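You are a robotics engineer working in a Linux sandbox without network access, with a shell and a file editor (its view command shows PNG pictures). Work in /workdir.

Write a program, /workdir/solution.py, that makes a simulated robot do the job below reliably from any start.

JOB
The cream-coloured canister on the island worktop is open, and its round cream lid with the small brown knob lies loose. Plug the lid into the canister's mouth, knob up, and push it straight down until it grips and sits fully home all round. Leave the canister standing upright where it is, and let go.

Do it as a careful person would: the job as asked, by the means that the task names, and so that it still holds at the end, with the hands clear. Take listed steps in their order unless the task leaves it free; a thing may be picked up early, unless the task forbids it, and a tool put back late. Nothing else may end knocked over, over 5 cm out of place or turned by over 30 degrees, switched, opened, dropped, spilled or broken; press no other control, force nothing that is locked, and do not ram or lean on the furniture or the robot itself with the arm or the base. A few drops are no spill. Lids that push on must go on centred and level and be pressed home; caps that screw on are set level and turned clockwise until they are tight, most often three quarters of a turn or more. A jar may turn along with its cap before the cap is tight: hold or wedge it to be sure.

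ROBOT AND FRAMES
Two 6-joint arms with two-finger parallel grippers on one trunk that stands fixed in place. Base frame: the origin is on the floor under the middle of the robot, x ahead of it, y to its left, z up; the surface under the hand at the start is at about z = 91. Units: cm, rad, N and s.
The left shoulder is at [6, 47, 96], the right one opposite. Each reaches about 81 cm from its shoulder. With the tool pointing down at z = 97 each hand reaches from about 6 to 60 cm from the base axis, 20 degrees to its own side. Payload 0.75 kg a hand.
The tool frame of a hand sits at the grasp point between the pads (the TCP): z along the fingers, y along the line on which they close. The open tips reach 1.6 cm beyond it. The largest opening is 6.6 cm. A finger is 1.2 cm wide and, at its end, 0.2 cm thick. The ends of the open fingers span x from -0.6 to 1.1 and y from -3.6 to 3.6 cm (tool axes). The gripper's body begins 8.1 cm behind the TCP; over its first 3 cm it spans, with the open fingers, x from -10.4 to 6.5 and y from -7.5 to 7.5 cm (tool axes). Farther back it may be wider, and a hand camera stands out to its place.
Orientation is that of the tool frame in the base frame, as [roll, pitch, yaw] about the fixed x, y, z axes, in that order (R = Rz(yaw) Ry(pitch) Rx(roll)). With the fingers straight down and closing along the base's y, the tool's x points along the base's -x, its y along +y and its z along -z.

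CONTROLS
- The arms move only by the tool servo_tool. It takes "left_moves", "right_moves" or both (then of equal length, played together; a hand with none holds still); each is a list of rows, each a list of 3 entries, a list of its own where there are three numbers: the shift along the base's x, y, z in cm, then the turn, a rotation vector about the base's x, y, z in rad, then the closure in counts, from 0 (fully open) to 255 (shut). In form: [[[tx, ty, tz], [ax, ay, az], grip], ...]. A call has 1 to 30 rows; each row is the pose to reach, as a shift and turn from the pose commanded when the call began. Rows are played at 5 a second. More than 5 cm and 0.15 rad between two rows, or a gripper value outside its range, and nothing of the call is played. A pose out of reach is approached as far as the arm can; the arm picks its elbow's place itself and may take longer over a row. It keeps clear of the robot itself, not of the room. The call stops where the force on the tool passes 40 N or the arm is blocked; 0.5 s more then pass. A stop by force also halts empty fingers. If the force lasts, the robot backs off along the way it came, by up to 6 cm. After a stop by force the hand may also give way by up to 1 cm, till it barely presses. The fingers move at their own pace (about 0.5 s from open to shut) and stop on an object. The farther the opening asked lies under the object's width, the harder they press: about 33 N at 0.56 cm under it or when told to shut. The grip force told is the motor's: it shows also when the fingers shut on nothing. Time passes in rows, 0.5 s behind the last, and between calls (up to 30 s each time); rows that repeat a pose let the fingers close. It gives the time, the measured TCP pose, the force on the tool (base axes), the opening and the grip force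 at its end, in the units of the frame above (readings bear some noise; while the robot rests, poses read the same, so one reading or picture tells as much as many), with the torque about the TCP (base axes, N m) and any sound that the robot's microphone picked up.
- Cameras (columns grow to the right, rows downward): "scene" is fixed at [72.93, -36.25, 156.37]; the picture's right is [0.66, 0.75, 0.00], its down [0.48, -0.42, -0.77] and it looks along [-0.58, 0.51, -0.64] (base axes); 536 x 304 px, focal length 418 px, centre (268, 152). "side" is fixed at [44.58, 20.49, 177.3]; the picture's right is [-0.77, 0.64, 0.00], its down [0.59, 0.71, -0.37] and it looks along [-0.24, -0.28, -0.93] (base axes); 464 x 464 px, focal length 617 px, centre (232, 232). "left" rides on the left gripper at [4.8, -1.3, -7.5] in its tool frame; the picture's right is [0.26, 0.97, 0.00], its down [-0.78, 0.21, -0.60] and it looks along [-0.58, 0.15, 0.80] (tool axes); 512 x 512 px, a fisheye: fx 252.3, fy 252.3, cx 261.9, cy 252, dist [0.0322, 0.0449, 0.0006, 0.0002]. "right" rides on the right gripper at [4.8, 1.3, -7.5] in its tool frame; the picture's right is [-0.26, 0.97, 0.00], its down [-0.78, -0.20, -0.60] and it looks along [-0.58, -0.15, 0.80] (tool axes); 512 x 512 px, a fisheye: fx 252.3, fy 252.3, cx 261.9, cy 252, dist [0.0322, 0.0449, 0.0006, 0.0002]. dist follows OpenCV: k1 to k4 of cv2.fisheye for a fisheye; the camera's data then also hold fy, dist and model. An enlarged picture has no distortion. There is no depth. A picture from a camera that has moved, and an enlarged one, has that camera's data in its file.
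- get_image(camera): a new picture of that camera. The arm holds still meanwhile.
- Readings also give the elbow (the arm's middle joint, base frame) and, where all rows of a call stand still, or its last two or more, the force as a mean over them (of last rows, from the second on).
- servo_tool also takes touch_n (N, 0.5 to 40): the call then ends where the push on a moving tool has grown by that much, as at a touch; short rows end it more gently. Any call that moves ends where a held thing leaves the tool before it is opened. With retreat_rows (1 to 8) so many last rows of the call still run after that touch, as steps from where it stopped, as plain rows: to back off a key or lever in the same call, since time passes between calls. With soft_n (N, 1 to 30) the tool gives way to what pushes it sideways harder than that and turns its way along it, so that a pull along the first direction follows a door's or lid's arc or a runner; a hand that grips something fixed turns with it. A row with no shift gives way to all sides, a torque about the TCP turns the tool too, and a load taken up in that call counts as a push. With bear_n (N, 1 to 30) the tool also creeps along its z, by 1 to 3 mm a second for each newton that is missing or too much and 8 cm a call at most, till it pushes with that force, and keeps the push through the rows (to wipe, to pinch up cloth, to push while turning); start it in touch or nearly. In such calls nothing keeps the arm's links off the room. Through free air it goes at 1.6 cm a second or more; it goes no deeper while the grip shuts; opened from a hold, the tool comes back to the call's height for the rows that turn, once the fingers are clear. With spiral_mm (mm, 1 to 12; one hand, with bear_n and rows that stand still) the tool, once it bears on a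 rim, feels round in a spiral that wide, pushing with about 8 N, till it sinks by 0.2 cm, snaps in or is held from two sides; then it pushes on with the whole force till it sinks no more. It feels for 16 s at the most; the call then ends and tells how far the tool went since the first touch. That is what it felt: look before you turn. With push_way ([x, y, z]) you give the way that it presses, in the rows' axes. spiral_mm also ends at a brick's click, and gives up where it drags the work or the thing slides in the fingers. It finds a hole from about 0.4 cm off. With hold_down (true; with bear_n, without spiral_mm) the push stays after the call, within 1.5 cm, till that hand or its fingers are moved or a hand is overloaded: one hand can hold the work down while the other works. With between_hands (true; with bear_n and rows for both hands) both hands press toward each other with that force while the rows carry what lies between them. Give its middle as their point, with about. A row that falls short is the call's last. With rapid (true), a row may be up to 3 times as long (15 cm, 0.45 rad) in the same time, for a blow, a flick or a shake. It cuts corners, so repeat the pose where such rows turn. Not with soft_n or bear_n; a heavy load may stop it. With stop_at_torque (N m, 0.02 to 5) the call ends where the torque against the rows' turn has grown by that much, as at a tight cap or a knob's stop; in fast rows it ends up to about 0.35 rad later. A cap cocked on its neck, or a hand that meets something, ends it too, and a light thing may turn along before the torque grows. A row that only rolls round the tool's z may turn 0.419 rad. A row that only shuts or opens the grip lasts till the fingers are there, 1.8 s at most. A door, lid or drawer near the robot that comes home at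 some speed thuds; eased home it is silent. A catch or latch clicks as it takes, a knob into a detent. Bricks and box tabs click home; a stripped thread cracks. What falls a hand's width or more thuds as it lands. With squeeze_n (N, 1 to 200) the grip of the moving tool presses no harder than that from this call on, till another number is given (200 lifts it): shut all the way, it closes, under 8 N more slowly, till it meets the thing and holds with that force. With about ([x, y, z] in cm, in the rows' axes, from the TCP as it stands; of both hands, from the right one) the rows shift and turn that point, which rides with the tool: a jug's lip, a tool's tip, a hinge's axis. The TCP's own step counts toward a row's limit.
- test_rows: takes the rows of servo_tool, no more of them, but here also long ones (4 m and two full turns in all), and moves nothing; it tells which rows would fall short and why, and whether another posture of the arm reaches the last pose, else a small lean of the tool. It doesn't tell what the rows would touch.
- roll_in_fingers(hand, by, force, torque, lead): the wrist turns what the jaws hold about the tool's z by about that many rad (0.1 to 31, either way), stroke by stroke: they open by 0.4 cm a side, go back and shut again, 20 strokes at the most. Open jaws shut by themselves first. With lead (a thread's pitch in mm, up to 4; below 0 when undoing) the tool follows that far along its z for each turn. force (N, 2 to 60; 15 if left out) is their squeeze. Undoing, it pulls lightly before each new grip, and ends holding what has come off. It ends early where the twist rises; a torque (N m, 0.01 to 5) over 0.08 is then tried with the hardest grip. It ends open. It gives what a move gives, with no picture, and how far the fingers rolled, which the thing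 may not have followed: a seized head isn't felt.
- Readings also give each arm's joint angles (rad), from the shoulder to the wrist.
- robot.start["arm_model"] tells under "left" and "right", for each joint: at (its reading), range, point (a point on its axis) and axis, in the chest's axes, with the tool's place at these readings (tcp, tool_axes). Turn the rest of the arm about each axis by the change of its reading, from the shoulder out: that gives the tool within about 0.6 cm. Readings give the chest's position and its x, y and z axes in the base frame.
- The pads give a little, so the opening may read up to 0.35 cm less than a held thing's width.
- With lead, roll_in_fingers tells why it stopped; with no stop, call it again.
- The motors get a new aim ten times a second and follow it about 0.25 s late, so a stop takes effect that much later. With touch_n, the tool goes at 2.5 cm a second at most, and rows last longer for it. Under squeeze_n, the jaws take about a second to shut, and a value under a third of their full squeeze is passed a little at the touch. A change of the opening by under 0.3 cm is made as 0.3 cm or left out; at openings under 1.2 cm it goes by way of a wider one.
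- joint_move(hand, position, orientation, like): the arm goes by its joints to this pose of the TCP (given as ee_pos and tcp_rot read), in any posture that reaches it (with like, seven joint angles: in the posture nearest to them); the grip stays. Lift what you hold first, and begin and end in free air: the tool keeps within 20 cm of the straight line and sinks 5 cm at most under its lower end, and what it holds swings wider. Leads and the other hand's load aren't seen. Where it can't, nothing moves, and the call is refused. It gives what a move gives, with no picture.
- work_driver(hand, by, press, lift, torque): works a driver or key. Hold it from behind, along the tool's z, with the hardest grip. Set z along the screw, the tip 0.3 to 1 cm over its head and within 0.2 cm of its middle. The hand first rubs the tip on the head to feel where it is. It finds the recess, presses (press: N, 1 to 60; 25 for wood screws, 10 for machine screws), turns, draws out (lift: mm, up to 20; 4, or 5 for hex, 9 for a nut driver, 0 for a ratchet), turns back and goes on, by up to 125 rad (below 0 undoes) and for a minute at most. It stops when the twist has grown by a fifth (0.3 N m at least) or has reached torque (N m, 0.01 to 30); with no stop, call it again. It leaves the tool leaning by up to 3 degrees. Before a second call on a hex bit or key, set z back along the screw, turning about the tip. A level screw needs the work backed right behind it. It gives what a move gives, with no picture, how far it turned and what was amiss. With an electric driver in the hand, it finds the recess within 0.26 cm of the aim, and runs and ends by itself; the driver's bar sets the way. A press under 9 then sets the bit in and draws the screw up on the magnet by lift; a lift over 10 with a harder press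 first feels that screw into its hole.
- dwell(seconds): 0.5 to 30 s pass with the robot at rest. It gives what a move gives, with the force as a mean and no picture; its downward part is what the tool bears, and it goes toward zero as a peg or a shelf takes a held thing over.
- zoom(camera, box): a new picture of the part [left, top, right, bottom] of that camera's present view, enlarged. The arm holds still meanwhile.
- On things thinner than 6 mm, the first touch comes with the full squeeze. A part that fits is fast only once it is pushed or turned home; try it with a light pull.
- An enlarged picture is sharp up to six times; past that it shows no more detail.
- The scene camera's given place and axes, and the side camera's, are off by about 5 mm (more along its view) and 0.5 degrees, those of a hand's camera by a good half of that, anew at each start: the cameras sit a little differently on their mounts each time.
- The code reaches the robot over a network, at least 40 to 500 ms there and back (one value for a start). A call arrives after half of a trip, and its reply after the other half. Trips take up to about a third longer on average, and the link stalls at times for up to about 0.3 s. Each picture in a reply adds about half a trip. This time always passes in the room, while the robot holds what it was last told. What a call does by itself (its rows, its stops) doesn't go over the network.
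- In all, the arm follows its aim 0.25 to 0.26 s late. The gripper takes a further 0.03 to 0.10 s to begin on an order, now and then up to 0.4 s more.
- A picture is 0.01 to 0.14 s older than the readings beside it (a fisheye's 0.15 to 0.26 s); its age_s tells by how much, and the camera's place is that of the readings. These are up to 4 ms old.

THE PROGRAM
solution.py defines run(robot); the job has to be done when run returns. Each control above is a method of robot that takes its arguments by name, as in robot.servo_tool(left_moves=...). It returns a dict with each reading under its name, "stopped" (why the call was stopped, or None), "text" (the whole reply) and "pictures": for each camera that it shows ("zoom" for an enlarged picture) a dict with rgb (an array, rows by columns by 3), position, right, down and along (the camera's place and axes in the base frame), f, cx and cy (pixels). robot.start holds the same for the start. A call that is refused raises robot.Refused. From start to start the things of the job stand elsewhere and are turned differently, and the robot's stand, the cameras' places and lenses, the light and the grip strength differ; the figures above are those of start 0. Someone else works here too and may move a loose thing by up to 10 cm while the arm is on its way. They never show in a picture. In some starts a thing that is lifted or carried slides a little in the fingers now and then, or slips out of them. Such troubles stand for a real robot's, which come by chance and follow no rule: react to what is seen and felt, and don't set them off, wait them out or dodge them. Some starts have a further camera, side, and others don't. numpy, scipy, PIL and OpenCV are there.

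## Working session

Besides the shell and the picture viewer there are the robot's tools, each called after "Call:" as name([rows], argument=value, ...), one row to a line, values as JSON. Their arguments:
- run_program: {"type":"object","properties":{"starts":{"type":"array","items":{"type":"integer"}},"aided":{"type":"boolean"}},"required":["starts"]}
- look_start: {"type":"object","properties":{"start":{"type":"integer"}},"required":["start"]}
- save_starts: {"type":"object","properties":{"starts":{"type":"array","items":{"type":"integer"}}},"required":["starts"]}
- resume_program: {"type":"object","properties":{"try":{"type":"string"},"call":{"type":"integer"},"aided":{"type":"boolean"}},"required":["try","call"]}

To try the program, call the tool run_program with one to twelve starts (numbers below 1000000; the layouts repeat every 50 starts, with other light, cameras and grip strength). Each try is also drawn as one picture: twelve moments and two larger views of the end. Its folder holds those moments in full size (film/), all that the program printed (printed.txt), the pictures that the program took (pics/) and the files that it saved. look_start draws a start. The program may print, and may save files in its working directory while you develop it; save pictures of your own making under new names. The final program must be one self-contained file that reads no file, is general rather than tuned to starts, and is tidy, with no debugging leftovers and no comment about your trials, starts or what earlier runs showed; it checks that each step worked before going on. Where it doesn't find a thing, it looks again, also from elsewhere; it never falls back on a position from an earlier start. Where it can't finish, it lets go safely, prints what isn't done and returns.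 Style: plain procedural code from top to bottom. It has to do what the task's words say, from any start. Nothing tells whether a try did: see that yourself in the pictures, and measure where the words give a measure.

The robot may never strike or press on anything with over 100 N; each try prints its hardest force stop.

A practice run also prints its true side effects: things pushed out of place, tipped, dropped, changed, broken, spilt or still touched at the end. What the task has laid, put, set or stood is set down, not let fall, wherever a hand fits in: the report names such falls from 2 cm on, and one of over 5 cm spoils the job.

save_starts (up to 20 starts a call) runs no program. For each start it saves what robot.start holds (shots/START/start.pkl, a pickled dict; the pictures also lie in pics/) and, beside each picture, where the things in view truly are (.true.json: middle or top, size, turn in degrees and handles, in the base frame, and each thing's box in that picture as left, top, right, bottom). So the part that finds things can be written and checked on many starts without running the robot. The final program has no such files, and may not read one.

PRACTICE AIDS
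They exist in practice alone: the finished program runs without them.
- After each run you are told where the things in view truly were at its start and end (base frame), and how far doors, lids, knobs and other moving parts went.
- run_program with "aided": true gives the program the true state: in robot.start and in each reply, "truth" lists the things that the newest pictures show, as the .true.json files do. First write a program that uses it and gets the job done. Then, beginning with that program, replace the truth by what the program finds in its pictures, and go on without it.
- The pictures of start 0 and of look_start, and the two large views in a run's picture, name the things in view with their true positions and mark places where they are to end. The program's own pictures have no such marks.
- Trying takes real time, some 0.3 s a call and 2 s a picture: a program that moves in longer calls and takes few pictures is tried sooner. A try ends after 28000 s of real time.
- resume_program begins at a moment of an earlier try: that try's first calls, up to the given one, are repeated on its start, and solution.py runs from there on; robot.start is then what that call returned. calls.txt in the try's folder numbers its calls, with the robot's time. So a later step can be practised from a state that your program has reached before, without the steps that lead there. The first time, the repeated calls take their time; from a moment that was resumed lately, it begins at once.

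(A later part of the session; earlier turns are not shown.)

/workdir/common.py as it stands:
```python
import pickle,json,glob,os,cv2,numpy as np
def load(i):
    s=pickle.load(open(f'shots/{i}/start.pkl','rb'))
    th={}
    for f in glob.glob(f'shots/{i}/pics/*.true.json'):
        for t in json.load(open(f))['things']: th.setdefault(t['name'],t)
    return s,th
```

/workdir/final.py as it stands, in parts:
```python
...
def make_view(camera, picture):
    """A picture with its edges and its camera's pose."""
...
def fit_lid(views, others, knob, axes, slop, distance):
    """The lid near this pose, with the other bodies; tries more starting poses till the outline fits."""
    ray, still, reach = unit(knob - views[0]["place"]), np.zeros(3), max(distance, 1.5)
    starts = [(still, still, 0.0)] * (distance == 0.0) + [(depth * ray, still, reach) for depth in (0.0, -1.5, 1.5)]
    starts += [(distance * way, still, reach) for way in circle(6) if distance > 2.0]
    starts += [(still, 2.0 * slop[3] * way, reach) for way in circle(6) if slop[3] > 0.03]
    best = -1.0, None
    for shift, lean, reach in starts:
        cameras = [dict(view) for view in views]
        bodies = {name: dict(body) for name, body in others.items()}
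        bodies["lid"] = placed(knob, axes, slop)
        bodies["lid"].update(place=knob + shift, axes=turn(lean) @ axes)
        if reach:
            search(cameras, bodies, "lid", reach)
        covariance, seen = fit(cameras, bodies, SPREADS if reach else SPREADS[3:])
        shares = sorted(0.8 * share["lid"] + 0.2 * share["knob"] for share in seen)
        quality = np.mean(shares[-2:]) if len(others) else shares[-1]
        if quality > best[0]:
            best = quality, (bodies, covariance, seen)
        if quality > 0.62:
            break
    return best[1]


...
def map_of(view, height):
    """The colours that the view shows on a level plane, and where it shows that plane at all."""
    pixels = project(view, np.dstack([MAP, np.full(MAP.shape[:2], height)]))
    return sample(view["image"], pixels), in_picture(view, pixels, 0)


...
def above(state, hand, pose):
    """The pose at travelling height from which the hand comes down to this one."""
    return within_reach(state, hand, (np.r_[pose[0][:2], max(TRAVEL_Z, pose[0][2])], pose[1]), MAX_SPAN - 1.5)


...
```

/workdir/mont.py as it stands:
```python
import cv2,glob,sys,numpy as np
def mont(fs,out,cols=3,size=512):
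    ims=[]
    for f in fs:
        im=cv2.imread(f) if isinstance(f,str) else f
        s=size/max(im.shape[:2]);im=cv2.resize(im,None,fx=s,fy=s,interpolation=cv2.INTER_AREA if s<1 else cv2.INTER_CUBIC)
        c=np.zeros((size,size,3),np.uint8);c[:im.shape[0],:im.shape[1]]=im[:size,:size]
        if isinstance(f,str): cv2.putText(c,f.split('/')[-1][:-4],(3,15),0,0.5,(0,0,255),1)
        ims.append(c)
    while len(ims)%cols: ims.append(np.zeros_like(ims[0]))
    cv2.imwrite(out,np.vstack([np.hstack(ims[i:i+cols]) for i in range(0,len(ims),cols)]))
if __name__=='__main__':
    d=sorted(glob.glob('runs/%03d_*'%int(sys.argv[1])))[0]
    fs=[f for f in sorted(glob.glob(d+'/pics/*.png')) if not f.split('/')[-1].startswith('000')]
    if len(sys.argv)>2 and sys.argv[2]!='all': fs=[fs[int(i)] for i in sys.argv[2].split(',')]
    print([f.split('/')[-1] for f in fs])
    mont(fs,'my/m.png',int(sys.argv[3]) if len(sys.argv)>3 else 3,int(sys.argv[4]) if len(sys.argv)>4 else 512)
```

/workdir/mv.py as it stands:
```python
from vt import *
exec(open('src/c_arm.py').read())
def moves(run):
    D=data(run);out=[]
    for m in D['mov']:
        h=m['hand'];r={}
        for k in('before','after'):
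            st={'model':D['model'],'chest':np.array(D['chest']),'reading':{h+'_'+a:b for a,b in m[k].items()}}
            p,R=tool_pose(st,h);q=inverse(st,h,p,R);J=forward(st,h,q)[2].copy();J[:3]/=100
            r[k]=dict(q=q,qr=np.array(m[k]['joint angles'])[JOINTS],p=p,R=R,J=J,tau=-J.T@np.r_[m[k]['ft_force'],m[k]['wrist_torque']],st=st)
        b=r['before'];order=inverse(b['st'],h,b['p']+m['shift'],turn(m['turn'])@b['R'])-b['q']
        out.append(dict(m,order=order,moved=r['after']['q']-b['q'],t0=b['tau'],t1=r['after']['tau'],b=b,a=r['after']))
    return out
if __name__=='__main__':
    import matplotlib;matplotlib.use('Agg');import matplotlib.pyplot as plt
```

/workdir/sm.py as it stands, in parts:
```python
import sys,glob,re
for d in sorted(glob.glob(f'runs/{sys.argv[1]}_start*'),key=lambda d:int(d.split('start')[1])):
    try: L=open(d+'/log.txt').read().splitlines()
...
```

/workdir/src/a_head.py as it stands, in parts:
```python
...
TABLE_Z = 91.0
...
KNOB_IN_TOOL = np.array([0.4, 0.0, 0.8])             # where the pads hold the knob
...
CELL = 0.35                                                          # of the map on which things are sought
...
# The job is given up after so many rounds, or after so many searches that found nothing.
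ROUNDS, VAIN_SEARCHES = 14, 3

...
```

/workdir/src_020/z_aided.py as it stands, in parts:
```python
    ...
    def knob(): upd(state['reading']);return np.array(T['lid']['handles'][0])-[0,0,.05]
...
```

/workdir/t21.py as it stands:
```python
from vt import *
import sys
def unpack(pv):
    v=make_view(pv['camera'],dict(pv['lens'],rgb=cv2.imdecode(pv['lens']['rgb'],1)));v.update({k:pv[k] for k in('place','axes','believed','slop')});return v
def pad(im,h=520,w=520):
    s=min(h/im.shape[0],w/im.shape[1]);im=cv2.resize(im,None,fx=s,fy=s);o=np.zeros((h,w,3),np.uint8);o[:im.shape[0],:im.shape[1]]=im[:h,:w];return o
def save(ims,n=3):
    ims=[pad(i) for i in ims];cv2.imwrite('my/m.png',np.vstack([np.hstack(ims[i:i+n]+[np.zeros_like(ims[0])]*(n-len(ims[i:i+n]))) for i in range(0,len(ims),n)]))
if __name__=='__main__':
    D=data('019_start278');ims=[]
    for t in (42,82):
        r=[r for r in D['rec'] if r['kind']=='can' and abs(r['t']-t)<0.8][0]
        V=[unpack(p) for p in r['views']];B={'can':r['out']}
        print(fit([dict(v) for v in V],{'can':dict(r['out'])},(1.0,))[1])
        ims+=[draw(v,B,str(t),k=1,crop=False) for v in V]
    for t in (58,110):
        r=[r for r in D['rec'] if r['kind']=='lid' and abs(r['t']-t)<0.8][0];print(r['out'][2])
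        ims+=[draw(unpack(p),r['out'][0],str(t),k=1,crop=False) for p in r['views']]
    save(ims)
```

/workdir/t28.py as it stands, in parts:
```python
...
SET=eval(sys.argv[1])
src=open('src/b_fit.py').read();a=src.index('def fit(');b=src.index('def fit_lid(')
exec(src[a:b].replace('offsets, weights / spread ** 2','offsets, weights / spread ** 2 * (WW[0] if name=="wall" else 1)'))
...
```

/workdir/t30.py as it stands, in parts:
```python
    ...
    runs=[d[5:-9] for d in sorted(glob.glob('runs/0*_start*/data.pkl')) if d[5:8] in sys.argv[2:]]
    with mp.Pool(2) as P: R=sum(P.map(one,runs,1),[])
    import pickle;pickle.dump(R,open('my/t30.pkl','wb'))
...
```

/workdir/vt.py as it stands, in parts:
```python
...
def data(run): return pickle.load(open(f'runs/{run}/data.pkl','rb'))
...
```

```bash
cd /workdir; cat > t32.py <<'E'
import glob,re,collections
C=collections.Counter();per={}
for f in sorted(glob.glob('runs/0*_start*/log.txt')):
    run=f[5:8]
    if run<'014': continue
    seq=[]
    for l in open(f).read().splitlines():
        w=l.split(' |')[0].split()
        if len(w)<2: continue
        if w[1]=='PLAN': relay=w[4]!='None'
        if w[1]=='set_grip' and 1.4<float(w[w.index('w')+1])<2.5: seq.append([w[2][0]+('r' if relay else 'f'),0])
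        if w[1]=='SETBACK' and 'left the tool' in l and seq: seq[-1][1]=1
    per.setdefault(run,[]).append(f.split('start')[1].split('/')[0]+':'+','.join(a+'X'*b for a,b in seq))
    had=False
    for a,b in seq:
        if run!='018': C[a,had,b]+=1
        had|=b
for k in sorted(C): print(k,C[k])
for r in per: print(r,' '.join(per[r]))
E
python3 t32.py; python3 - <<'E'
import pickle,glob,numpy as np
np.set_printoptions(precision=2,suppress=True,linewidth=200)
for run in ['021_start270','021_start260','021_start269','021_start251']:
    D=pickle.load(open(f'/workdir/runs/{run}/data.pkl','rb'));M=D['mov']
    for i,m in enumerate(M):
        if m['by']=='set_grip' and 1.4<m['after']['gripper_width']<2.5:
            print(run,m['hand'],'grip',m['after']['gripper_width'],m['after']['grasp_force'],m['after']['ee_pos'])
            for n in M[i+1:i+3]: print('   ',n['by'],n['n'],n['shift'],n['turn'],round(n['after'].get('t',n['t'])-m['t'],1),n['after']['ee_pos'],n['after']['gripper_width'],n['after']['grasp_force'],n['truth']['lid']['centre'],n['truth']['lid']['tilt'])
E
```

```text
('lf', False, 0) 23
('lr', False, 0) 30
('lr', False, 1) 3
('lr', 1, 0) 1
('rf', False, 0) 48
('rf', 0, 1) 12
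('rf', 1, 0) 16
('rf', 1, 1) 10
014 1:lf 15:rf 18:lr,rfX,rf 2:lf 23:lf 27:lr,rf 3:rf 30:lf 34:lr 43:lf 44:lf 9:lr,rf
015 104:rf 106:lf 107:rfX,rf 108:rf 110:rf 111:lr,rf 112:lr,rf 113:lr,rf 114:lr,rf 116:lr,rf 23:lf 34:lr,rf
016 217:lr,rf 219:rf 220:lr,rf 222:rf 224:rf 225:rf 226:lr,rf 228:lf 229:rf 231:lr,rf 232:lr,rf 233:rf
017 235:rf 236:lr,rf 237:lr,rf 238:lr,rf 239:rf 240:rf 241:rf 242:lr,rf 245:lr,rf 246:lr,rf 247:rf 248:rfX,rf
018 235:rfX,rfX,rf 236:lrX,lrX,lr,rf,rf 237:lr,rf 238:lr,rf 239:rf,rf 240:rf 241:rf 242:lr,rf 245:lr,rf 246:lr,rf 247:rf 248:rf
019 249:rfX,rf 250:rf 252:lf 255:rfX,rfX,rf 256:lf 261:lr,rf 268:lr 271:rf 278:lf,lf,lf,lf,lf 280:lf 283:rf 294:lf
020 251:lf 253:rf 258:rf 259:lr,rfX,rfX,rfX,rf 263:lrX,rf 265:rfX,rfX,rf 266:lr,rf 267:lr,rfX,rfX,rf,rf 268:lr,rf 273:lf 277:lr,rf 278:lf
021 230:lf 251:lf 254:rf 257:rfX,rf 260:rfX,rfX,rf 262:lrX,rf 264:lr,rf 265:rfX,rf 267:lr,rfX,rf 269:rf 270:lrX,lr,rfX,rfX,rfX,rfX,rf 272:rf
021_start270 left grip 1.96 33.0 [50.36, 12.78, 95.34]
    nudge 6 [-0.07  0.03  4.49] [-0.02 -0.03 -0.  ] 3.7 [50.3, 12.71, 97.35] 2.15 0.2 [50.3, 12.4, 93.5] 2
    travel 6 [-6.84 -5.36  0.39] [ 0.    0.   -0.14] 5.1 [50.23, 12.58, 97.67] 0.0 25.5 [50.1, 12.2, 93.2] 0
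021_start270 left grip 1.96 32.7 [50.19, 12.78, 95.24]
    nudge 7 [-0.05  0.01  5.05] [-0.03 -0.04 -0.  ] 3.7 [50.29, 12.69, 97.78] 1.96 33.3 [50.2, 12.1, 95.7] 0
    travel 6 [-2.64 -7.44 -0.12] [ 0.    0.01 -0.11] 6.1 [47.63, 5.33, 99.93] 1.96 33.0 [47.5, 4.6, 97.9] 2
021_start270 right grip 1.99 33.4 [48.32, 3.08, 94.76]
    travel 9 [-3.23 -3.82 18.59] [ 0. -0. -0.] 2.8 [46.25, 0.46, 107.18] 0.0 25.6 [46.4, 2.9, 93.2] 0
    set_grip 3 [0. 0. 0.] [0. 0. 0.] 6.0 [46.28, 0.44, 107.18] 3.4 0.0 [46.4, 2.9, 93.2] 0
021_start270 right grip 1.99 32.6 [47.13, 1.6, 94.92]
    travel 8 [-1.94 -2.29 18.43] [ 0.  0. -0.] 2.8 [45.98, 0.36, 109.91] 0.0 25.7 [46.1, 1.3, 93.2] 0
    set_grip 3 [0. 0. 0.] [0. 0. 0.] 6.0 [46.02, 0.33, 109.95] 3.4 0.0 [46.1, 1.3, 93.2] 0
021_start270 right grip 1.99 32.7 [47.0, 0.16, 94.81]
    travel 8 [-0.98 -1.13 18.54] [-0.  0. -0.] 3.4 [46.45, -0.36, 110.87] 0.0 26.0 [47.0, -0.4, 93.2] 0
    set_grip 3 [0. 0. 0.] [0. 0. 0.] 6.6 [46.48, -0.39, 110.88] 3.4 0.0 [47.0, -0.4, 93.2] 0
021_start270 right grip 1.99 32.7 [47.79, -1.71, 94.75]
    travel 8 [-0.68 -0.73 18.6 ] [-0.  0.  0.] 3.1 [47.65, -1.84, 110.07] 0.0 25.0 [47.7, -2.5, 93.2] 0
    set_grip 3 [0. 0. 0.] [0. 0. 0.] 6.3 [47.68, -1.85, 110.12] 3.4 0.1 [47.7, -2.5, 93.2] 0
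021_start270 right grip 1.99 32.7 [48.57, -3.59, 94.8]
    travel 8 [-0.   -0.   18.55] [ 0. -0.  0.] 2.6 [48.99, -3.1, 111.29] 1.99 33.1 [48.4, -2.2, 109.7] 1
    nudge 7 [-0.86 -1.14  4.6 ] [ 0.05 -0.05 -0.  ] 4.9 [48.43, -3.7, 115.11] 1.99 33.0 [47.8, -2.8, 113.5] 2
021_start260 right grip 1.98 27.1 [44.42, 12.29, 95.54]
    travel 9 [-4.08 -6.29 17.81] [-0. -0.  0.] 2.3 [41.82, 8.4, 105.94] 0.0 21.8 [44.7, 9.5, 93.2] 0
    set_grip 3 [0. 0. 0.] [0. 0. 0.] 5.7 [41.8, 8.39, 105.95] 3.41 0.0 [44.7, 9.5, 93.2] 0
021_start260 right grip 1.95 26.7 [44.5, 9.86, 95.62]
    travel 9 [-4.49 -6.62 17.73] [ 0.  0. -0.] 2.9 [40.59, 4.24, 110.39] 0.0 20.6 [41.5, 4.3, 93.2] 0
    set_grip 3 [0. 0. 0.] [0. 0. 0.] 5.8 [40.57, 4.26, 110.43] 3.41 0.0 [41.5, 4.3, 93.2] 0
021_start260 right grip 1.98 26.9 [41.09, 4.48, 95.43]
    travel 8 [-2.54 -3.72 17.92] [ 0.  0. -0.] 2.3 [39.08, 1.66, 111.12] 1.98 27.1 [39.1, 1.5, 108.9] 1
    nudge 3 [-0.41 -1.    1.58] [ 0.03 -0.02 -0.  ] 3.5 [38.69, 0.82, 113.25] 1.98 27.2 [38.8, 0.8, 111.0] 2
021_start269 right grip 1.97 33.6 [40.47, 11.15, 95.12]
    travel 8 [-2.29 -3.87 18.23] [ 0. -0. -0.] 2.2 [38.68, 8.04, 112.78] 1.96 32.9 [38.5, 8.8, 110.8] 1
    nudge 2 [-0.63 -0.73 -0.18] [-0. -0.  0.] 3.2 [38.17, 7.3, 113.16] 1.96 32.5 [38.0, 8.1, 111.2] 0
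021_start251 left grip 1.95 33.2 [39.94, 22.22, 95.63]
    travel 8 [ 0.    0.   17.72] [-0. -0. -0.] 2.2 [40.62, 21.94, 111.8] 1.95 33.0 [40.7, 21.6, 109.5] 1
    nudge 3 [-0.58  0.4   1.57] [-0.01 -0.02 -0.  ] 3.5 [40.0, 22.15, 113.48] 1.95 33.0 [40.2, 21.8, 111.2] 0
```

```bash
cd /workdir; sed -i 's/^ROUNDS, VAIN_SEARCHES = 14, 3/ROUNDS, VAIN_SEARCHES = 20, 3/' src/a_head.py
python3 - <<'E'
p='src/b_fit.py';s=open(p).read()
s=s.replace('    starts = [(still','    seeds = [(still').replace('    starts += [','    seeds += [').replace('in starts:','in seeds:').replace('tries more starting poses till','begins from further poses till')
open(p,'w').write(s)
E
sh build.sh final; cmp final.py solution.py && awk 'length>120' solution.py; grep -n -iE "truth|debug|pickle|open\(|trial|start [0-9]" solution.py; python3 -m pyflakes solution.py 2>&1 | head
```

```text
1164 final.py
python3.13: No module named pyflakes
```

Call:
run_program(starts=[300,305,309,313,318,321,327,330,334,338,343,347])

```text
start 300: the program ran to its end; ended at 123 s after 143 calls; force stops 0; side effects: none; picture: runs/022_start300/film.png
truly, at the start (base frame, cm): canister middle [41.3, -8.8, 97.7], turned -125.0 degrees; lid middle [40.0, 12.0, 93.2], turned 180.0 degrees; candied orange slice middle [65.0, -6.1, 97.1], turned 80.0 degrees; candied orange slice middle [66.0, -10.3, 96.3], turned -53.0 degrees
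truly, at the end (base frame, cm): canister middle [41.3, -8.8, 97.7], turned -125.0 degrees; lid middle [41.3, -8.8, 105.3], turned -161.0 degrees; kitchen scale tare button middle [58.9, 49.0, 92.9], slid to -0.0 (shut 0.0, open 0.2)
truly, parts that move: kitchen scale tare button slides from 0 (shut) to 2 (open) mm: -0 at the start, -0 to -0 on the way, -0 at the end
The lid is home on the canister.

start 305: the program ran to its end; ended at 90 s after 106 calls; force stops 0; side effects: none; picture: runs/022_start305/film.png
truly, at the start (base frame, cm): canister middle [42.0, -27.1, 97.7], turned 93.0 degrees; wooden tray middle [49.8, 74.5, 94.1], turned -90.0 degrees
truly, at the end (base frame, cm): canister middle [42.1, -27.0, 97.7], turned 93.0 degrees; lid middle [42.1, -27.0, 105.3], turned 158.0 degrees; kitchen scale tare button middle [68.9, 44.0, 92.9], slid to -0.0 (shut 0.0, open 0.2)
truly, parts that move: kitchen scale tare button slides from 0 (shut) to 2 (open) mm: -0 at the start, -0 to -0 on the way, -0 at the end
The lid is home on the canister.

start 309: the program ran to its end; ended at 160 s after 160 calls; force stops 0; side effects: none; picture: runs/022_start309/film.png
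truly, at the start (base frame, cm): canister middle [51.1, -6.5, 97.7], turned 180.0 degrees; lid middle [45.0, 17.0, 93.2], turned 180.0 degrees; pinch bowl middle [50.0, -85.8, 93.1], turned 180.0 degrees
truly, at the end (base frame, cm): canister middle [51.1, -6.5, 97.7], turned -180.0 degrees; kitchen scale tare button middle [63.9, 54.0, 92.9], slid to -0.0 (shut 0.0, open 0.2); lid middle [51.1, -6.5, 105.3], turned 155.0 degrees
truly, parts that move: kitchen scale tare button slides from 0 (shut) to 2 (open) mm: -0 at the start, -0 to -0 on the way, -0 at the end
Setback: a move was stopped: stopped in row 1 (left hand): the held thing left the tool; the commanded pose is now the measured one.
The lid is home on the canister.

start 313: the program ran to its end; ended at 194 s after 172 calls; force stops 0; side effects: none; picture: runs/022_start313/film.png
truly, at the start (base frame, cm): canister middle [47.4, -18.8, 97.7], turned -9.0 degrees; lid middle [50.0, 17.0, 93.2], turned 180.0 degrees
truly, at the end (base frame, cm): canister middle [47.3, -18.8, 97.7], turned -8.0 degrees; lid middle [47.3, -18.8, 105.3], turned 143.0 degrees
truly, parts that move: kitchen scale tare button slides from 0 (shut) to 2 (open) mm: -0 at the start, -0 to -0 on the way, -0 at the end
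The lid is home on the canister.

start 318: the program ran to its end; ended at 182 s after 213 calls; force stops 0; side effects: none; picture: runs/022_start318/film.png
truly, at the start (base frame, cm): canister middle [47.4, -9.3, 97.7], turned -140.0 degrees; lid middle [55.0, 7.0, 93.2], turned 180.0 degrees
truly, at the end (base frame, cm): canister middle [47.4, -9.3, 97.7], turned -140.0 degrees; lid middle [47.4, -9.3, 105.3], turned -165.0 degrees
truly, parts that move: kitchen scale tare button slides from 0 (shut) to 2 (open) mm: -0 at the start, -0 to -0 on the way, -0 at the end
The lid is home on the canister.

start 321: the program ran to its end; ended at 92 s after 108 calls; force stops 0; side effects: none; picture: runs/022_start321/film.png
truly, at the start (base frame, cm): canister middle [53.8, -6.5, 97.7], turned -22.0 degrees; lid middle [45.0, 12.0, 93.2], turned 180.0 degrees; pinch bowl middle [50.0, -90.8, 93.1], turned -180.0 degrees
truly, at the end (base frame, cm): canister middle [53.8, -6.5, 97.7], turned -23.0 degrees; kitchen scale tare button middle [63.9, 49.0, 92.9], slid to -0.0 (shut 0.0, open 0.2); lid middle [53.8, -6.5, 105.3], turned 163.0 degrees
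truly, parts that move: kitchen scale tare button slides from 0 (shut) to 2 (open) mm: -0 at the start, -0 to -0 on the way, -0 at the end
The lid is home on the canister.

start 327: the program ran to its end; ended at 296 s after 265 calls; force stops 0; side effects: none; picture: runs/022_start327/film.png
truly, at the start (base frame, cm): canister middle [41.8, -10.3, 97.7], turned -111.0 degrees; lid middle [45.0, 12.0, 93.2], turned 180.0 degrees
truly, at the end (base frame, cm): canister middle [41.9, -10.3, 97.7], turned -112.0 degrees; lid middle [41.9, -10.3, 105.3], turned -172.0 degrees; kitchen scale tare button middle [63.9, 49.0, 92.9], slid to -0.0 (shut 0.0, open 0.2)
truly, parts that move: kitchen scale tare button slides from 0 (shut) to 2 (open) mm: -0 at the start, -0 to -0 on the way, -0 at the end
Setback: a move was stopped: stopped in row 7 (right hand): the held thing left the tool; the commanded pose is now the measured one.
The lid is home on the canister.

start 330: the program ran to its end; ended at 117 s after 112 calls; force stops 0; side effects: none; picture: runs/022_start330/film.png
truly, at the start (base frame, cm): canister middle [39.4, -9.6, 97.7], turned 47.0 degrees; lid middle [45.0, 7.0, 93.2], turned 180.0 degrees
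truly, at the end (base frame, cm): canister middle [39.5, -9.7, 97.7], turned 47.0 degrees; lid middle [39.5, -9.7, 105.3], turned -164.0 degrees; kitchen scale tare button middle [63.9, 44.0, 92.9], slid to -0.0 (shut 0.0, open 0.2); wooden tray middle [44.8, 74.5, 94.1], turned -90.0 degrees
truly, parts that move: kitchen scale tare button slides from 0 (shut) to 2 (open) mm: -0 at the start, -0 to -0 on the way, -0 at the end
The lid is home on the canister.

start 334: the program ran to its end; ended at 245 s after 205 calls; force stops 0; side effects: none; picture: runs/022_start334/film.png
truly, at the start (base frame, cm): canister middle [61.2, -24.8, 97.7], turned 129.0 degrees; lid middle [55.0, 7.0, 93.2], turned 180.0 degrees
truly, at the end (base frame, cm): canister middle [61.2, -24.8, 97.7], turned 129.0 degrees; lid middle [61.2, -24.8, 105.3], turned 152.0 degrees
Setback: a move was stopped: stopped in row 4 (left hand): the held thing left the tool; the commanded pose is now the measured one.
Setback: a move was stopped: stopped in row 7 (right hand): the held thing left the tool; the commanded pose is now the measured one.
The lid is home on the canister.

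start 338: the program ran to its end; ended at 225 s after 168 calls; force stops 0; side effects: none; picture: runs/022_start338/film.png
truly, at the start (base frame, cm): canister middle [61.9, -18.3, 97.7], turned 94.0 degrees; lid middle [55.0, 12.0, 93.2], turned 180.0 degrees
truly, at the end (base frame, cm): canister middle [61.9, -18.4, 97.7], turned 94.0 degrees; lid middle [61.9, -18.4, 105.3], turned 145.0 degrees
The lid is home on the canister.

start 343: the program ran to its end; ended at 115 s after 100 calls; force stops 0; side effects: none; picture: runs/022_start343/film.png
truly, at the start (base frame, cm): canister middle [45.3, -3.1, 97.7], turned -7.0 degrees; lid middle [45.0, 12.0, 93.2], turned 180.0 degrees
truly, at the end (base frame, cm): canister middle [45.4, -3.1, 97.7], turned -7.0 degrees; lid middle [45.4, -3.1, 105.3], turned -162.0 degrees; kitchen scale tare button middle [63.9, 49.0, 92.9], slid to -0.0 (shut 0.0, open 0.2)
truly, parts that move: kitchen scale tare button slides from 0 (shut) to 2 (open) mm: -0 at the start, -0 to -0 on the way, -0 at the end
The lid is home on the canister.

start 347: the program ran to its end; ended at 83 s after 100 calls; force stops 0; side effects: none; picture: runs/022_start347/film.png
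truly, at the start (base frame, cm): canister middle [43.6, -23.6, 97.7], turned 136.0 degrees; lid middle [50.0, 7.0, 93.2], turned 180.0 degrees; wooden tray middle [49.8, 74.5, 94.1], turned -90.0 degrees
truly, at the end (base frame, cm): canister middle [43.6, -23.6, 97.7], turned 136.0 degrees; lid middle [43.6, -23.6, 105.3], turned 161.0 degrees
truly, parts that move: kitchen scale tare button slides from 0 (shut) to 2 (open) mm: -0 at the start, -0 to -0 on the way, -0 at the end
The lid is home on the canister.
```

```bash
cd /workdir; ls runs/022_start327 runs/022_start327/film; head -c 1500 runs/022_start327/calls.txt; cat > ends.py <<'E'
import cv2,glob,sys,numpy as np
ims=[]
for d in sorted(glob.glob(f'runs/{sys.argv[1]}_start*')):
    im=cv2.imread(d+'/film.png');h=im.shape[0];c=im[h-400:h,0:640].copy();c=cv2.resize(c,None,fx=.75,fy=.75,interpolation=cv2.INTER_AREA)
    cv2.putText(c,d[5:],(5,25),0,.7,(0,0,255),2);ims.append(c)
while len(ims)%3: ims.append(ims[0]*0)
cv2.imwrite('my/ends.png',np.vstack([np.hstack(ims[i:i+3]) for i in range(0,len(ims),3)]))
E
python3 ends.py 022
```

```text
runs/022_start327:
calls.txt
film
film.png
pics
printed.txt
solution.py

runs/022_start327/film:
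00_0s.png
01_16s.png
02_39s.png
03_62s.png
04_85s.png
05_99s.png
06_121s.png
07_140s.png
08_165s.png
09_198s.png
10_246s.png
11_296s.png
1 1.3 s dwell
2 2.7 s dwell
3 3.1 s get_image
4 3.6 s get_image
5 4.3 s zoom
6 4.8 s zoom
7 6.7 s dwell
8 7.0 s get_image
9 7.5 s get_image
10 8.1 s zoom
11 8.7 s zoom
12 9.4 s get_image
13 10.1 s get_image
14 10.6 s get_image
15 11.1 s get_image
16 15.9 s servo_tool
17 20.0 s servo_tool
18 20.4 s get_image
19 20.9 s get_image
20 21.6 s zoom
21 22.1 s zoom
22 22.9 s get_image
23 23.5 s get_image
24 24.0 s zoom
25 24.6 s zoom
26 26.9 s servo_tool
27 28.3 s dwell
28 28.6 s get_image
29 31.1 s servo_tool
30 32.2 s servo_tool
31 33.4 s servo_tool
32 34.8 s dwell
33 35.1 s get_image
34 37.0 s servo_tool
35 38.4 s dwell
36 38.8 s get_image
37 40.3 s servo_tool
38 42.0 s servo_tool
39 43.3 s dwell
40 43.6 s get_image
41 45.5 s servo_tool
42 46.8 s servo_tool
43 48.2 s dwell
44 48.6 s get_image
45 49.9 s servo_tool
46 50.9 s servo_tool
47 52.3 s dwell
48 52.7 s get_image
49 54.8 s servo_tool
50 55.1 s get_image
51 55.6 s get_image
52 56.2 s zoom
53 56.8 s zoom
54 59.7 s servo_tool
55 61.5 s servo_tool
56 63.4 s servo_tool
57 64.5 s servo_tool
58 65.6 s servo_tool
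59 66.9 s servo_tool
60 67.9 s servo_tool
61 69.0 s servo_tool
62 70.0 s servo_tool
63 71.7 s servo_tool
64 73.3 s servo_tool
65 74.6 s servo_tool
66 76.2 s servo_tool
67 77.9 s servo_tool
68 79.6 s servo_tool
69 82.8 s servo_tool
70 84.2 s dwell
71 85.5 s dwell
72 85.8 s get_image
73 86.4 s get_image
74 87.0 s zoom
75 87.6 s zoom
76 89.5 s dwell
77 89.8 s get_image
78 90.3 s get_image
79 90.9 s zoom
80 91.4 s zoom
81 92.2 s
```

View /workdir/my/ends.png

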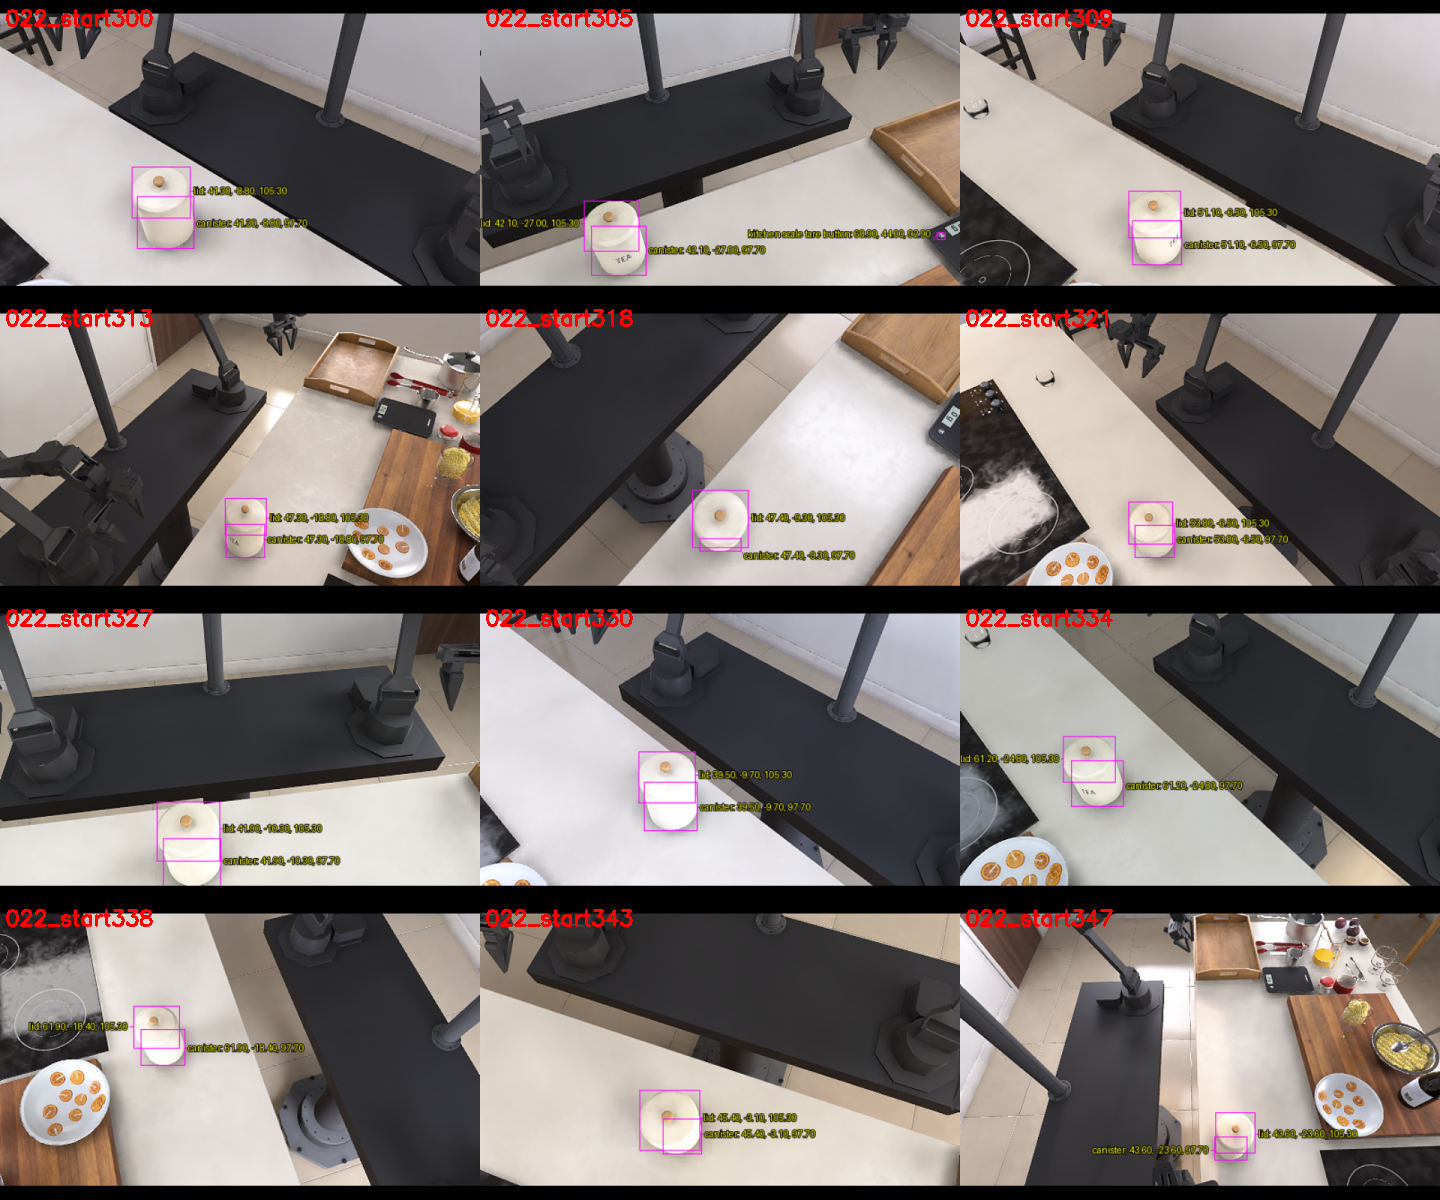

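View /workdir/runs/022_start327/film.png

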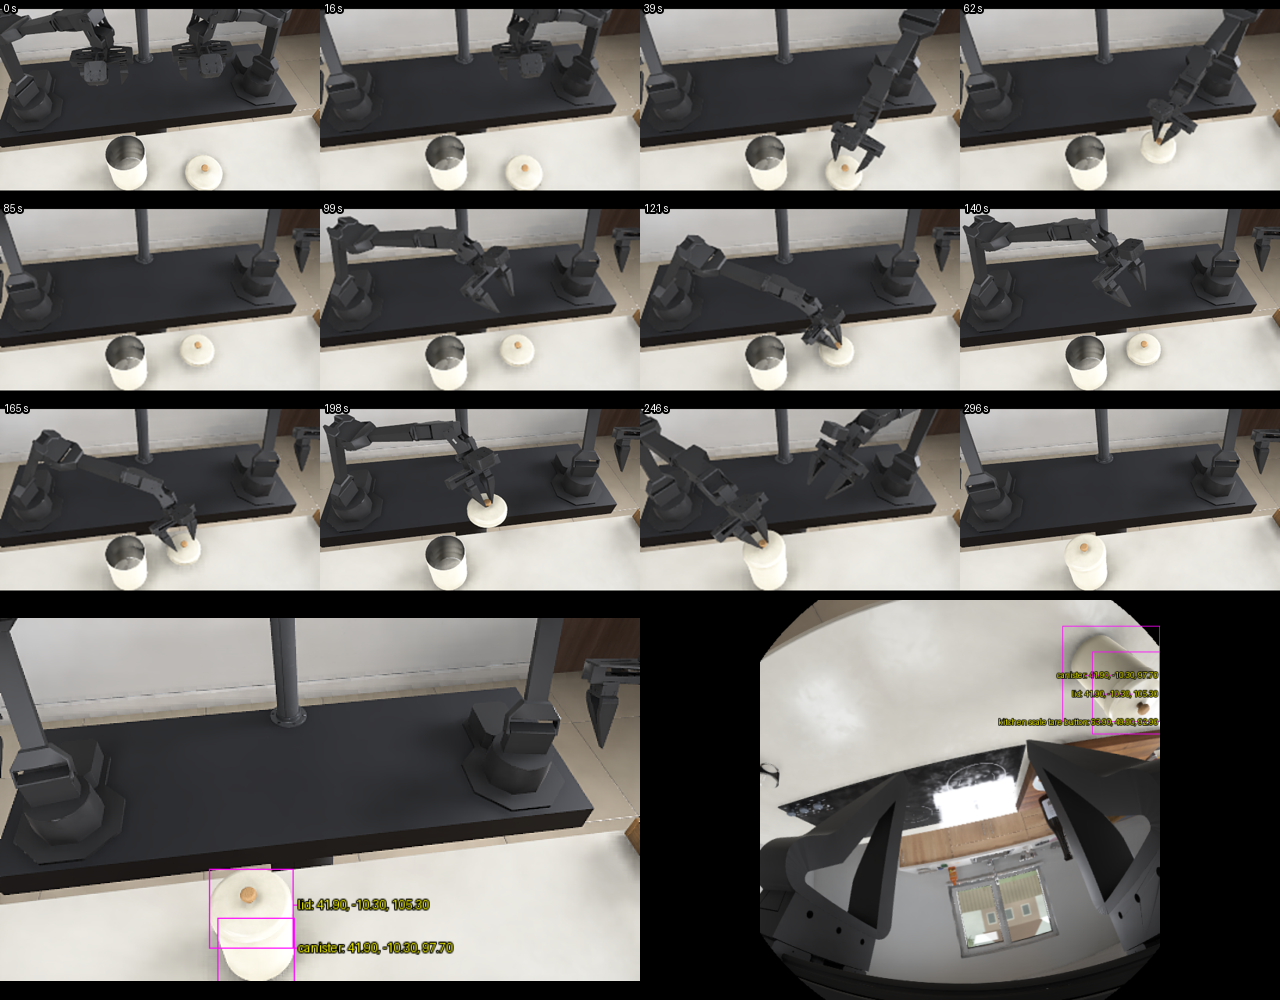

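```bash
cd /workdir; cat t8.py; cat vt.py; ls shots | wc -l; ls shots/0
```

```text
from mv import *
import multiprocessing as mp
def one(i):
    s,T=load(i);V=[make_view(n,p) for n,p in s['pictures'].items()];names=list(s['pictures'])
    can=np.r_[T['canister']['centre'][:2],RIM_Z]
    G=sorted([g for v,n in zip(V,names) if n[0]=='s' for g in knob_guesses(v,94.85)],key=lambda g:-g[0])
    knob=np.r_[T['lid']['centre'][:2],94.85] if 'lid' in T else G[0][1]
    sp=free_spots(V,knob,can)
    st={'failed_grips':[],'reading':s,'model':s['arm_model'],'chest':np.array(s['chest position'])}
    o=f"{i} lid {knob[:2].round()} can {can[:2].round()} n {len(sp)} "
    t=time.time()
    def d(h,g,l,k):
        sw=np.degrees(np.arctan2(g[1][1,2],g[1][0,2])-bearing(st,h,k)[0])
        c=min(clearance(st,h,g,above(st,h,g),can),clearance(st,h,g,standoff(g,6.),can))
        return f" {h[0]} t{np.degrees(tilt_of(g)):.0f} s{sw:.0f} b{wrist_bend(st,h,g):.2f} sp{span(st,h,g):.0f} c{c:.1f} "+(f"@{l[0][:2].round()}" if l else f"hov {span(st,h,pose_over(st,h,can,tilt_of(g))):.1f}")
    try:
        h,g,l=plan(st,knob,can,sp);o+=d(h,g,l,knob)
        if l:
            k=l[0]+l[1]@KNOB_IN_TOOL;h,g,l=plan(st,k,can,sp);o+=" ->"+d(h,g,l,k)
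    except Setback: o+=' FAIL'
    return o+' %.0fs'%(time.time()-t)
with mp.Pool(4) as P: print('\n'.join(P.map(one,range(50))))
import glob,pickle,time
for _f in ('a_head','b_fit','b_find'): exec(open(f'/workdir/src/{_f}.py').read())
from mont import mont
from common import load
def data(run): return pickle.load(open(f'runs/{run}/data.pkl','rb'))
FIX=[.5,.5,.5,.01,.01,.01];HANDS=[1,1,1,.06,.06,.06]
_mv=make_view
def mv(p,slop):
    v=_mv("x",p);v["slop"]=np.array(slop,float);return v
COL=dict(knob=(255,0,0),lid=(0,0,255),mouth=(0,255,0),wall=(0,200,255),**dict.fromkeys(FINGERS,(255,0,255)))
def draw(v,B,label='',k=2,crop=True):
    im=cv2.resize(v['lens']['rgb'][:,:,::-1],None,fx=k,fy=k,interpolation=cv2.INTER_CUBIC);al=[]
    for name,b,P,u,n in contours(v,B):
        o,c=nearest_edges(v,name,u,n,1.0);al.append(u)
        for q,oo,cc in zip(u,o,c):
            cv2.circle(im,tuple((((q+.5)*k-.5)*16).round().astype(int)),28 if (cc>.4 and abs(oo)<1.2) else 8,COL[name],-1,cv2.LINE_AA,4)
    if crop and al:
        al=np.concatenate(al)*k;lo=np.maximum(al.min(0)-30,0).astype(int);hi=(al.max(0)+30).astype(int);im=im[lo[1]:hi[1],lo[0]:hi[0]].copy()
    cv2.putText(im,label,(3,22),0,0.7,(0,0,255),2)
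    return im
def tknob(d): return np.array(d['truth']['lid']['handles'][0])-[0,0,.05]
def tcan(d): return np.r_[d['truth']['canister']['centre'][:2],RIM_Z]
50
pics
start.pkl
```

```bash
cd /workdir; cat > t33.py <<'E'
from t21 import *
ims=[]
for i in (0,27,18,34,13,9):
    s,T=load(i);V=[make_view(n,p) for n,p in s['pictures'].items() if n in('scene','side')]
    for v in V[:1]:
        c,sh=map_of(v,TABLE_Z);im=(c*sh[...,None]).astype(np.uint8)[:,:,::-1].copy()
        im=cv2.resize(im,None,fx=2,fy=2)
        for x in range(20,70,10): cv2.line(im,(0,int((x-10)/CELL*2)),(30,int((x-10)/CELL*2)),(0,0,255),1);cv2.putText(im,str(x),(32,int((x-10)/CELL*2)+4),0,.5,(0,0,255),1)
        cv2.putText(im,f"{i} lid {T.get('lid',{}).get('centre')}",(100,20),0,.6,(0,255,0),2);ims.append(im[:330])
cv2.imwrite('my/m.png',np.vstack([np.hstack(ims[i:i+2]) for i in range(0,6,2)]))
E
python3 t33.py; sed -i 's/^def one(i):/def one(i):/' t8.py; python3 - <<'E'
s=open('/workdir/t8.py').read()
s=s.replace("""        return f" {h[0]} t""","""        ab=above(st,h,g);kk=ab[0]+ab[1]@KNOB_IN_TOOL
        return f" {h[0]} dx {k[0]-knob[0]:.1f} top {(l[0]+l[1]@KNOB_IN_TOOL if l else kk)[0]-knob[0]:.1f} t""").replace('mp.Pool(4)','mp.Pool(2)')
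open('/workdir/t34.py','w').write(s)
E
python3 t34.py | cut -c1-170
```

```text
0 lid [40. 12.] can [41. -9.] n 194  r dx 0.0 top -4.7 t46 s-30 b0.78 sp57 c4.0 hov 48.9 0s
1 lid [40. 22.] can [41. -4.] n 199  l dx 0.0 top 0.0 t52 s-30 b0.59 sp32 c14.8 hov 54.4 0s
2 lid [55. 17.] can [ 45. -10.] n 278  l dx 0.0 top 0.0 t64 s-30 b0.61 sp43 c17.6 hov 57.1 2s
3 lid [45. 12.] can [ 39. -14.] n 251  r dx 0.0 top -4.4 t52 s-15 b0.56 sp57 c3.4 hov 42.8 3s
4 lid [40.  2.] can [ 45. -30.] n 264  r dx 0.0 top -0.6 t40 s0 b0.52 sp49 c11.4 hov 44.0 0s
5 lid [50.  7.] can [ 42. -27.] n 280  r dx 0.0 top -4.1 t52 s0 b0.43 sp55 c6.5 hov 39.0 0s
6 lid [50. 12.] can [39. -4.] n 202  l dx 0.0 top 0.0 t46 s-15 b0.42 sp44 c6.6 hov 56.1 0s
7 lid [40. 12.] can [ 46. -12.] n 172  r dx 0.0 top -3.5 t46 s0 b0.55 sp55 c4.8 hov 50.0 0s
8 lid [40. 12.] can [ 34. -16.] n 184  r dx 0.0 top -2.7 t52 s-15 b0.49 sp54 c3.5 hov 39.5 0s
9 lid [45. 17.] can [51. -6.] n 180  l dx 0.0 top -3.5 t40 s0 b0.39 sp39 c12.9 @[41. 12.] -> r dx -3.5 top -6.1 t52 s0 b0.39 sp54 c4.7 hov 53.8 1s
10 lid [45. 12.] can [ 52. -22.] n 271  r dx 0.0 top -4.1 t52 s0 b0.46 sp56 c12.1 hov 47.5 0s
11 lid [50. 12.] can [ 38. -15.] n 253  l dx 0.0 top -8.5 t40 s0 b0.47 sp46 c16.0 @[41. 12.] -> r dx -8.5 top -11.4 t52 s-15 b0.50 sp54 c4.0 hov 42.1 3s
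12 lid [50. 12.] can [ 53. -20.] n 241  l dx 0.0 top -6.4 t40 s0 b0.47 sp46 c20.0 @[43.  5.] -> r dx -6.4 top -9.9 t40 s0 b0.62 sp53 c9.5 hov 52.6 2s
13 lid [50. 17.] can [ 47. -19.] n 358  l dx 0.0 top -8.5 t40 s0 b0.43 sp43 c22.9 @[41.  7.] -> r dx -8.5 top -12.1 t40 s0 b0.63 sp54 c6.6 hov 49.5 2s
14 lid [50. 12.] can [ 49. -14.] n 235  l dx 0.0 top -6.4 t40 s0 b0.47 sp46 c13.0 @[43.  9.] -> r dx -6.4 top -10.3 t46 s0 b0.54 sp55 c4.5 hov 50.8 2s
15 lid [40. 12.] can [ 30. -20.] n 280  r dx 0.0 top -3.7 t52 s-30 b0.70 sp56 c3.7 hov 35.9 3s
16 lid [50. 12.] can [ 47. -20.] n 236  l dx 0.0 top -6.4 t40 s0 b0.47 sp46 c19.2 @[43.  5.] -> r dx -6.4 top -9.9 t40 s0 b0.62 sp53 c4.5 hov 48.6 2s
17 lid [50. 12.] can [ 39. -18.] n 275  l dx 0.0 top -8.5 t40 s0 b0.47 sp46 c18.5 @[41.  9.] -> r dx -8.5 top -12.0 t46 s-15 b0.59 sp54 c5.5 hov 43.1 3s
18 lid [55.  7.] can [47. -9.] n 299  l dx 0.0 top -9.3 t40 s0 b0.60 sp52 c4.8 @[46. 12.] -> r dx -9.3 top -13.8 t52 s-15 b0.56 sp56 c3.3 hov 50.0 4s
19 lid [40. 12.] can [ 51. -18.] n 262  r dx 0.0 top -3.5 t46 s0 b0.55 sp55 c12.0 hov 49.9 0s
20 lid [50. 11.] can [ 58. -19.] n 272  l dx 0.0 top -1.8 t40 s0 b0.47 sp46 c20.5 @[48.  5.] -> r dx -1.8 top -5.5 t46 s0 b0.52 sp54 c10.6 hov 54.9 1s
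21 lid [45. 12.] can [54. -6.] n 165  r dx 0.0 top -4.1 t52 s0 b0.46 sp56 c4.7 hov 55.5 0s
22 lid [40. 12.] can [49. -8.] n 226  r dx 0.0 top -3.5 t46 s0 b0.55 sp55 c4.8 hov 53.6 0s
23 lid [40. 12.] can [32. -9.] n 189  l dx 0.0 top 0.0 t52 s-30 b0.57 sp38 c12.0 hov 54.9 0s
24 lid [50.  7.] can [ 52. -15.] n 182  r dx 0.0 top -4.4 t52 s-15 b0.53 sp56 c5.3 hov 49.7 0s
25 lid [45.  7.] can [54. -7.] n 222  r dx 0.0 top -2.3 t52 s-15 b0.46 sp53 c4.0 hov 55.6 0s
26 lid [45. 17.] can [46. -9.] n 115  l dx 0.0 top -7.7 t34 s0 b0.53 sp41 c12.6 @[37. 11.] -> r dx -7.7 top -10.3 t46 s0 b0.51 sp53 c4.5 hov 51.3 1s
27 lid [45. 12.] can [ 42. -10.] n 200  l dx 0.0 top -7.7 t34 s0 b0.57 sp44 c8.8 @[37. 11.] -> r dx -7.7 top -10.5 t46 s-15 b0.58 sp54 c4.5 hov 48.3 2s
28 lid [45. 12.] can [40. -3.] n 194  l dx 0.0 top 0.0 t46 s15 b0.39 sp41 c4.3 hov 55.6 0s
29 lid [50.  7.] can [ 54. -13.] n 207  r dx 0.0 top -4.4 t52 s-15 b0.53 sp56 c5.6 hov 52.3 0s
30 lid [45.  7.] can [ 39. -10.] n 192  l dx 0.0 top 0.0 t58 s-30 b0.58 sp43 c6.6 hov 56.2 2s
31 lid [50. 12.] can [ 58. -18.] n 263  l dx 0.0 top -2.2 t40 s0 b0.47 sp46 c19.8 @[48.  5.] -> r dx -2.2 top -6.0 t46 s0 b0.52 sp54 c9.9 hov 55.3 1s
32 lid [45. 17.] can [51. -9.] n 224  l dx 0.0 top -3.5 t40 s0 b0.39 sp39 c14.7 @[41.  9.] -> r dx -3.5 top -6.4 t46 s0 b0.51 sp54 c4.7 hov 54.5 1s
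33 lid [50. 12.] can [ 59. -18.] n 279  r dx 0.0 top -4.8 t58 s0 b0.39 sp57 c12.7 hov 51.8 1s
34 lid [55.  6.] can [ 61. -25.] n 273  l dx 0.0 top -5.2 t40 s0 b0.61 sp53 c19.9 @[50.  3.] -> r dx -5.2 top -8.9 t46 s0 b0.51 sp54 c14.0 hov 54.9 1s
35 lid [50.  7.] can [ 45. -26.] n 267  r dx 0.0 top -4.1 t52 s0 b0.43 sp55 c7.6 hov 41.2 0s
36 lid [50. 12.] can [ 49. -24.] n 296  l dx 0.0 top -6.6 t40 s0 b0.48 sp46 c23.0 @[43.  5.] -> r dx -6.6 top -10.2 t40 s0 b0.62 sp53 c9.3 hov 48.7 2s
37 lid [45. 17.] can [ 57. -13.] n 215  l dx 0.0 top -3.5 t40 s0 b0.39 sp39 c21.2 @[41. 12.] -> r dx -3.5 top -6.1 t52 s0 b0.39 sp54 c12.8 hov 54.2 1s
38 lid [55. 12.] can [ 62. -18.] n 239  l dx 0.0 top -7.2 t40 s0 b0.54 sp49 c19.2 @[48.  7.] -> r dx -7.2 top -10.3 t52 s0 b0.39 sp54 c13.9 hov 55.7 1s
39 lid [45. 12.] can [ 49. -12.] n 203  r dx 0.0 top -4.4 t52 s-15 b0.56 sp57 c6.4 hov 49.7 0s
40 lid [51.  7.] can [ 62. -15.] n 232  r dx 0.0 top -4.2 t52 s0 b0.43 sp55 c9.5 hov 57.1 0s
41 lid [50. 12.] can [ 62. -16.] n 209  r dx 0.0 top -4.8 t58 s0 b0.39 sp57 c13.2 hov 54.9 1s
42 lid [45.  7.] can [ 44. -11.] n 175  l dx 0.0 top -7.7 t40 s0 b0.47 sp45 c6.0 @[37.  7.] -> r dx -7.7 top -10.2 t40 s-15 b0.64 sp52 c4.7 hov 51.5 2s
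43 lid [45. 12.] can [45. -3.] n 155  l dx 0.0 top 0.0 t52 s-30 b0.58 sp41 c4.2 hov 56.4 1s
44 lid [50. 17.] can [41.  3.] n 260  l dx 0.0 top 0.0 t40 s-15 b0.50 sp43 c4.1 hov 54.1 0s
45 lid [50. 12.] can [ 58. -17.] n 242  l dx 0.0 top -2.2 t40 s0 b0.47 sp46 c18.6 @[48.  5.] -> r dx -2.2 top -6.0 t46 s0 b0.52 sp54 c8.7 hov 54.9 1s
46 lid [50. 17.] can [ 56. -10.] n 236  l dx 0.0 top -4.3 t40 s0 b0.43 sp43 c15.7 @[46.  9.] -> r dx -4.3 top -7.5 t52 s0 b0.41 sp54 c6.6 hov 54.9 1s
47 lid [50.  7.] can [ 44. -24.] n 262  r dx 0.0 top -4.1 t52 s0 b0.43 sp55 c5.4 hov 41.2 0s
48 lid [50.  7.] can [ 40. -19.] n 270  r dx 0.0 top -4.4 t52 s-15 b0.53 sp56 c3.5 hov 41.0 3s
49 lid [50.  7.] can [ 52. -26.] n 270  r dx 0.0 top -3.8 t52 s0 b0.42 sp54 c10.4 hov 46.1 0s
```

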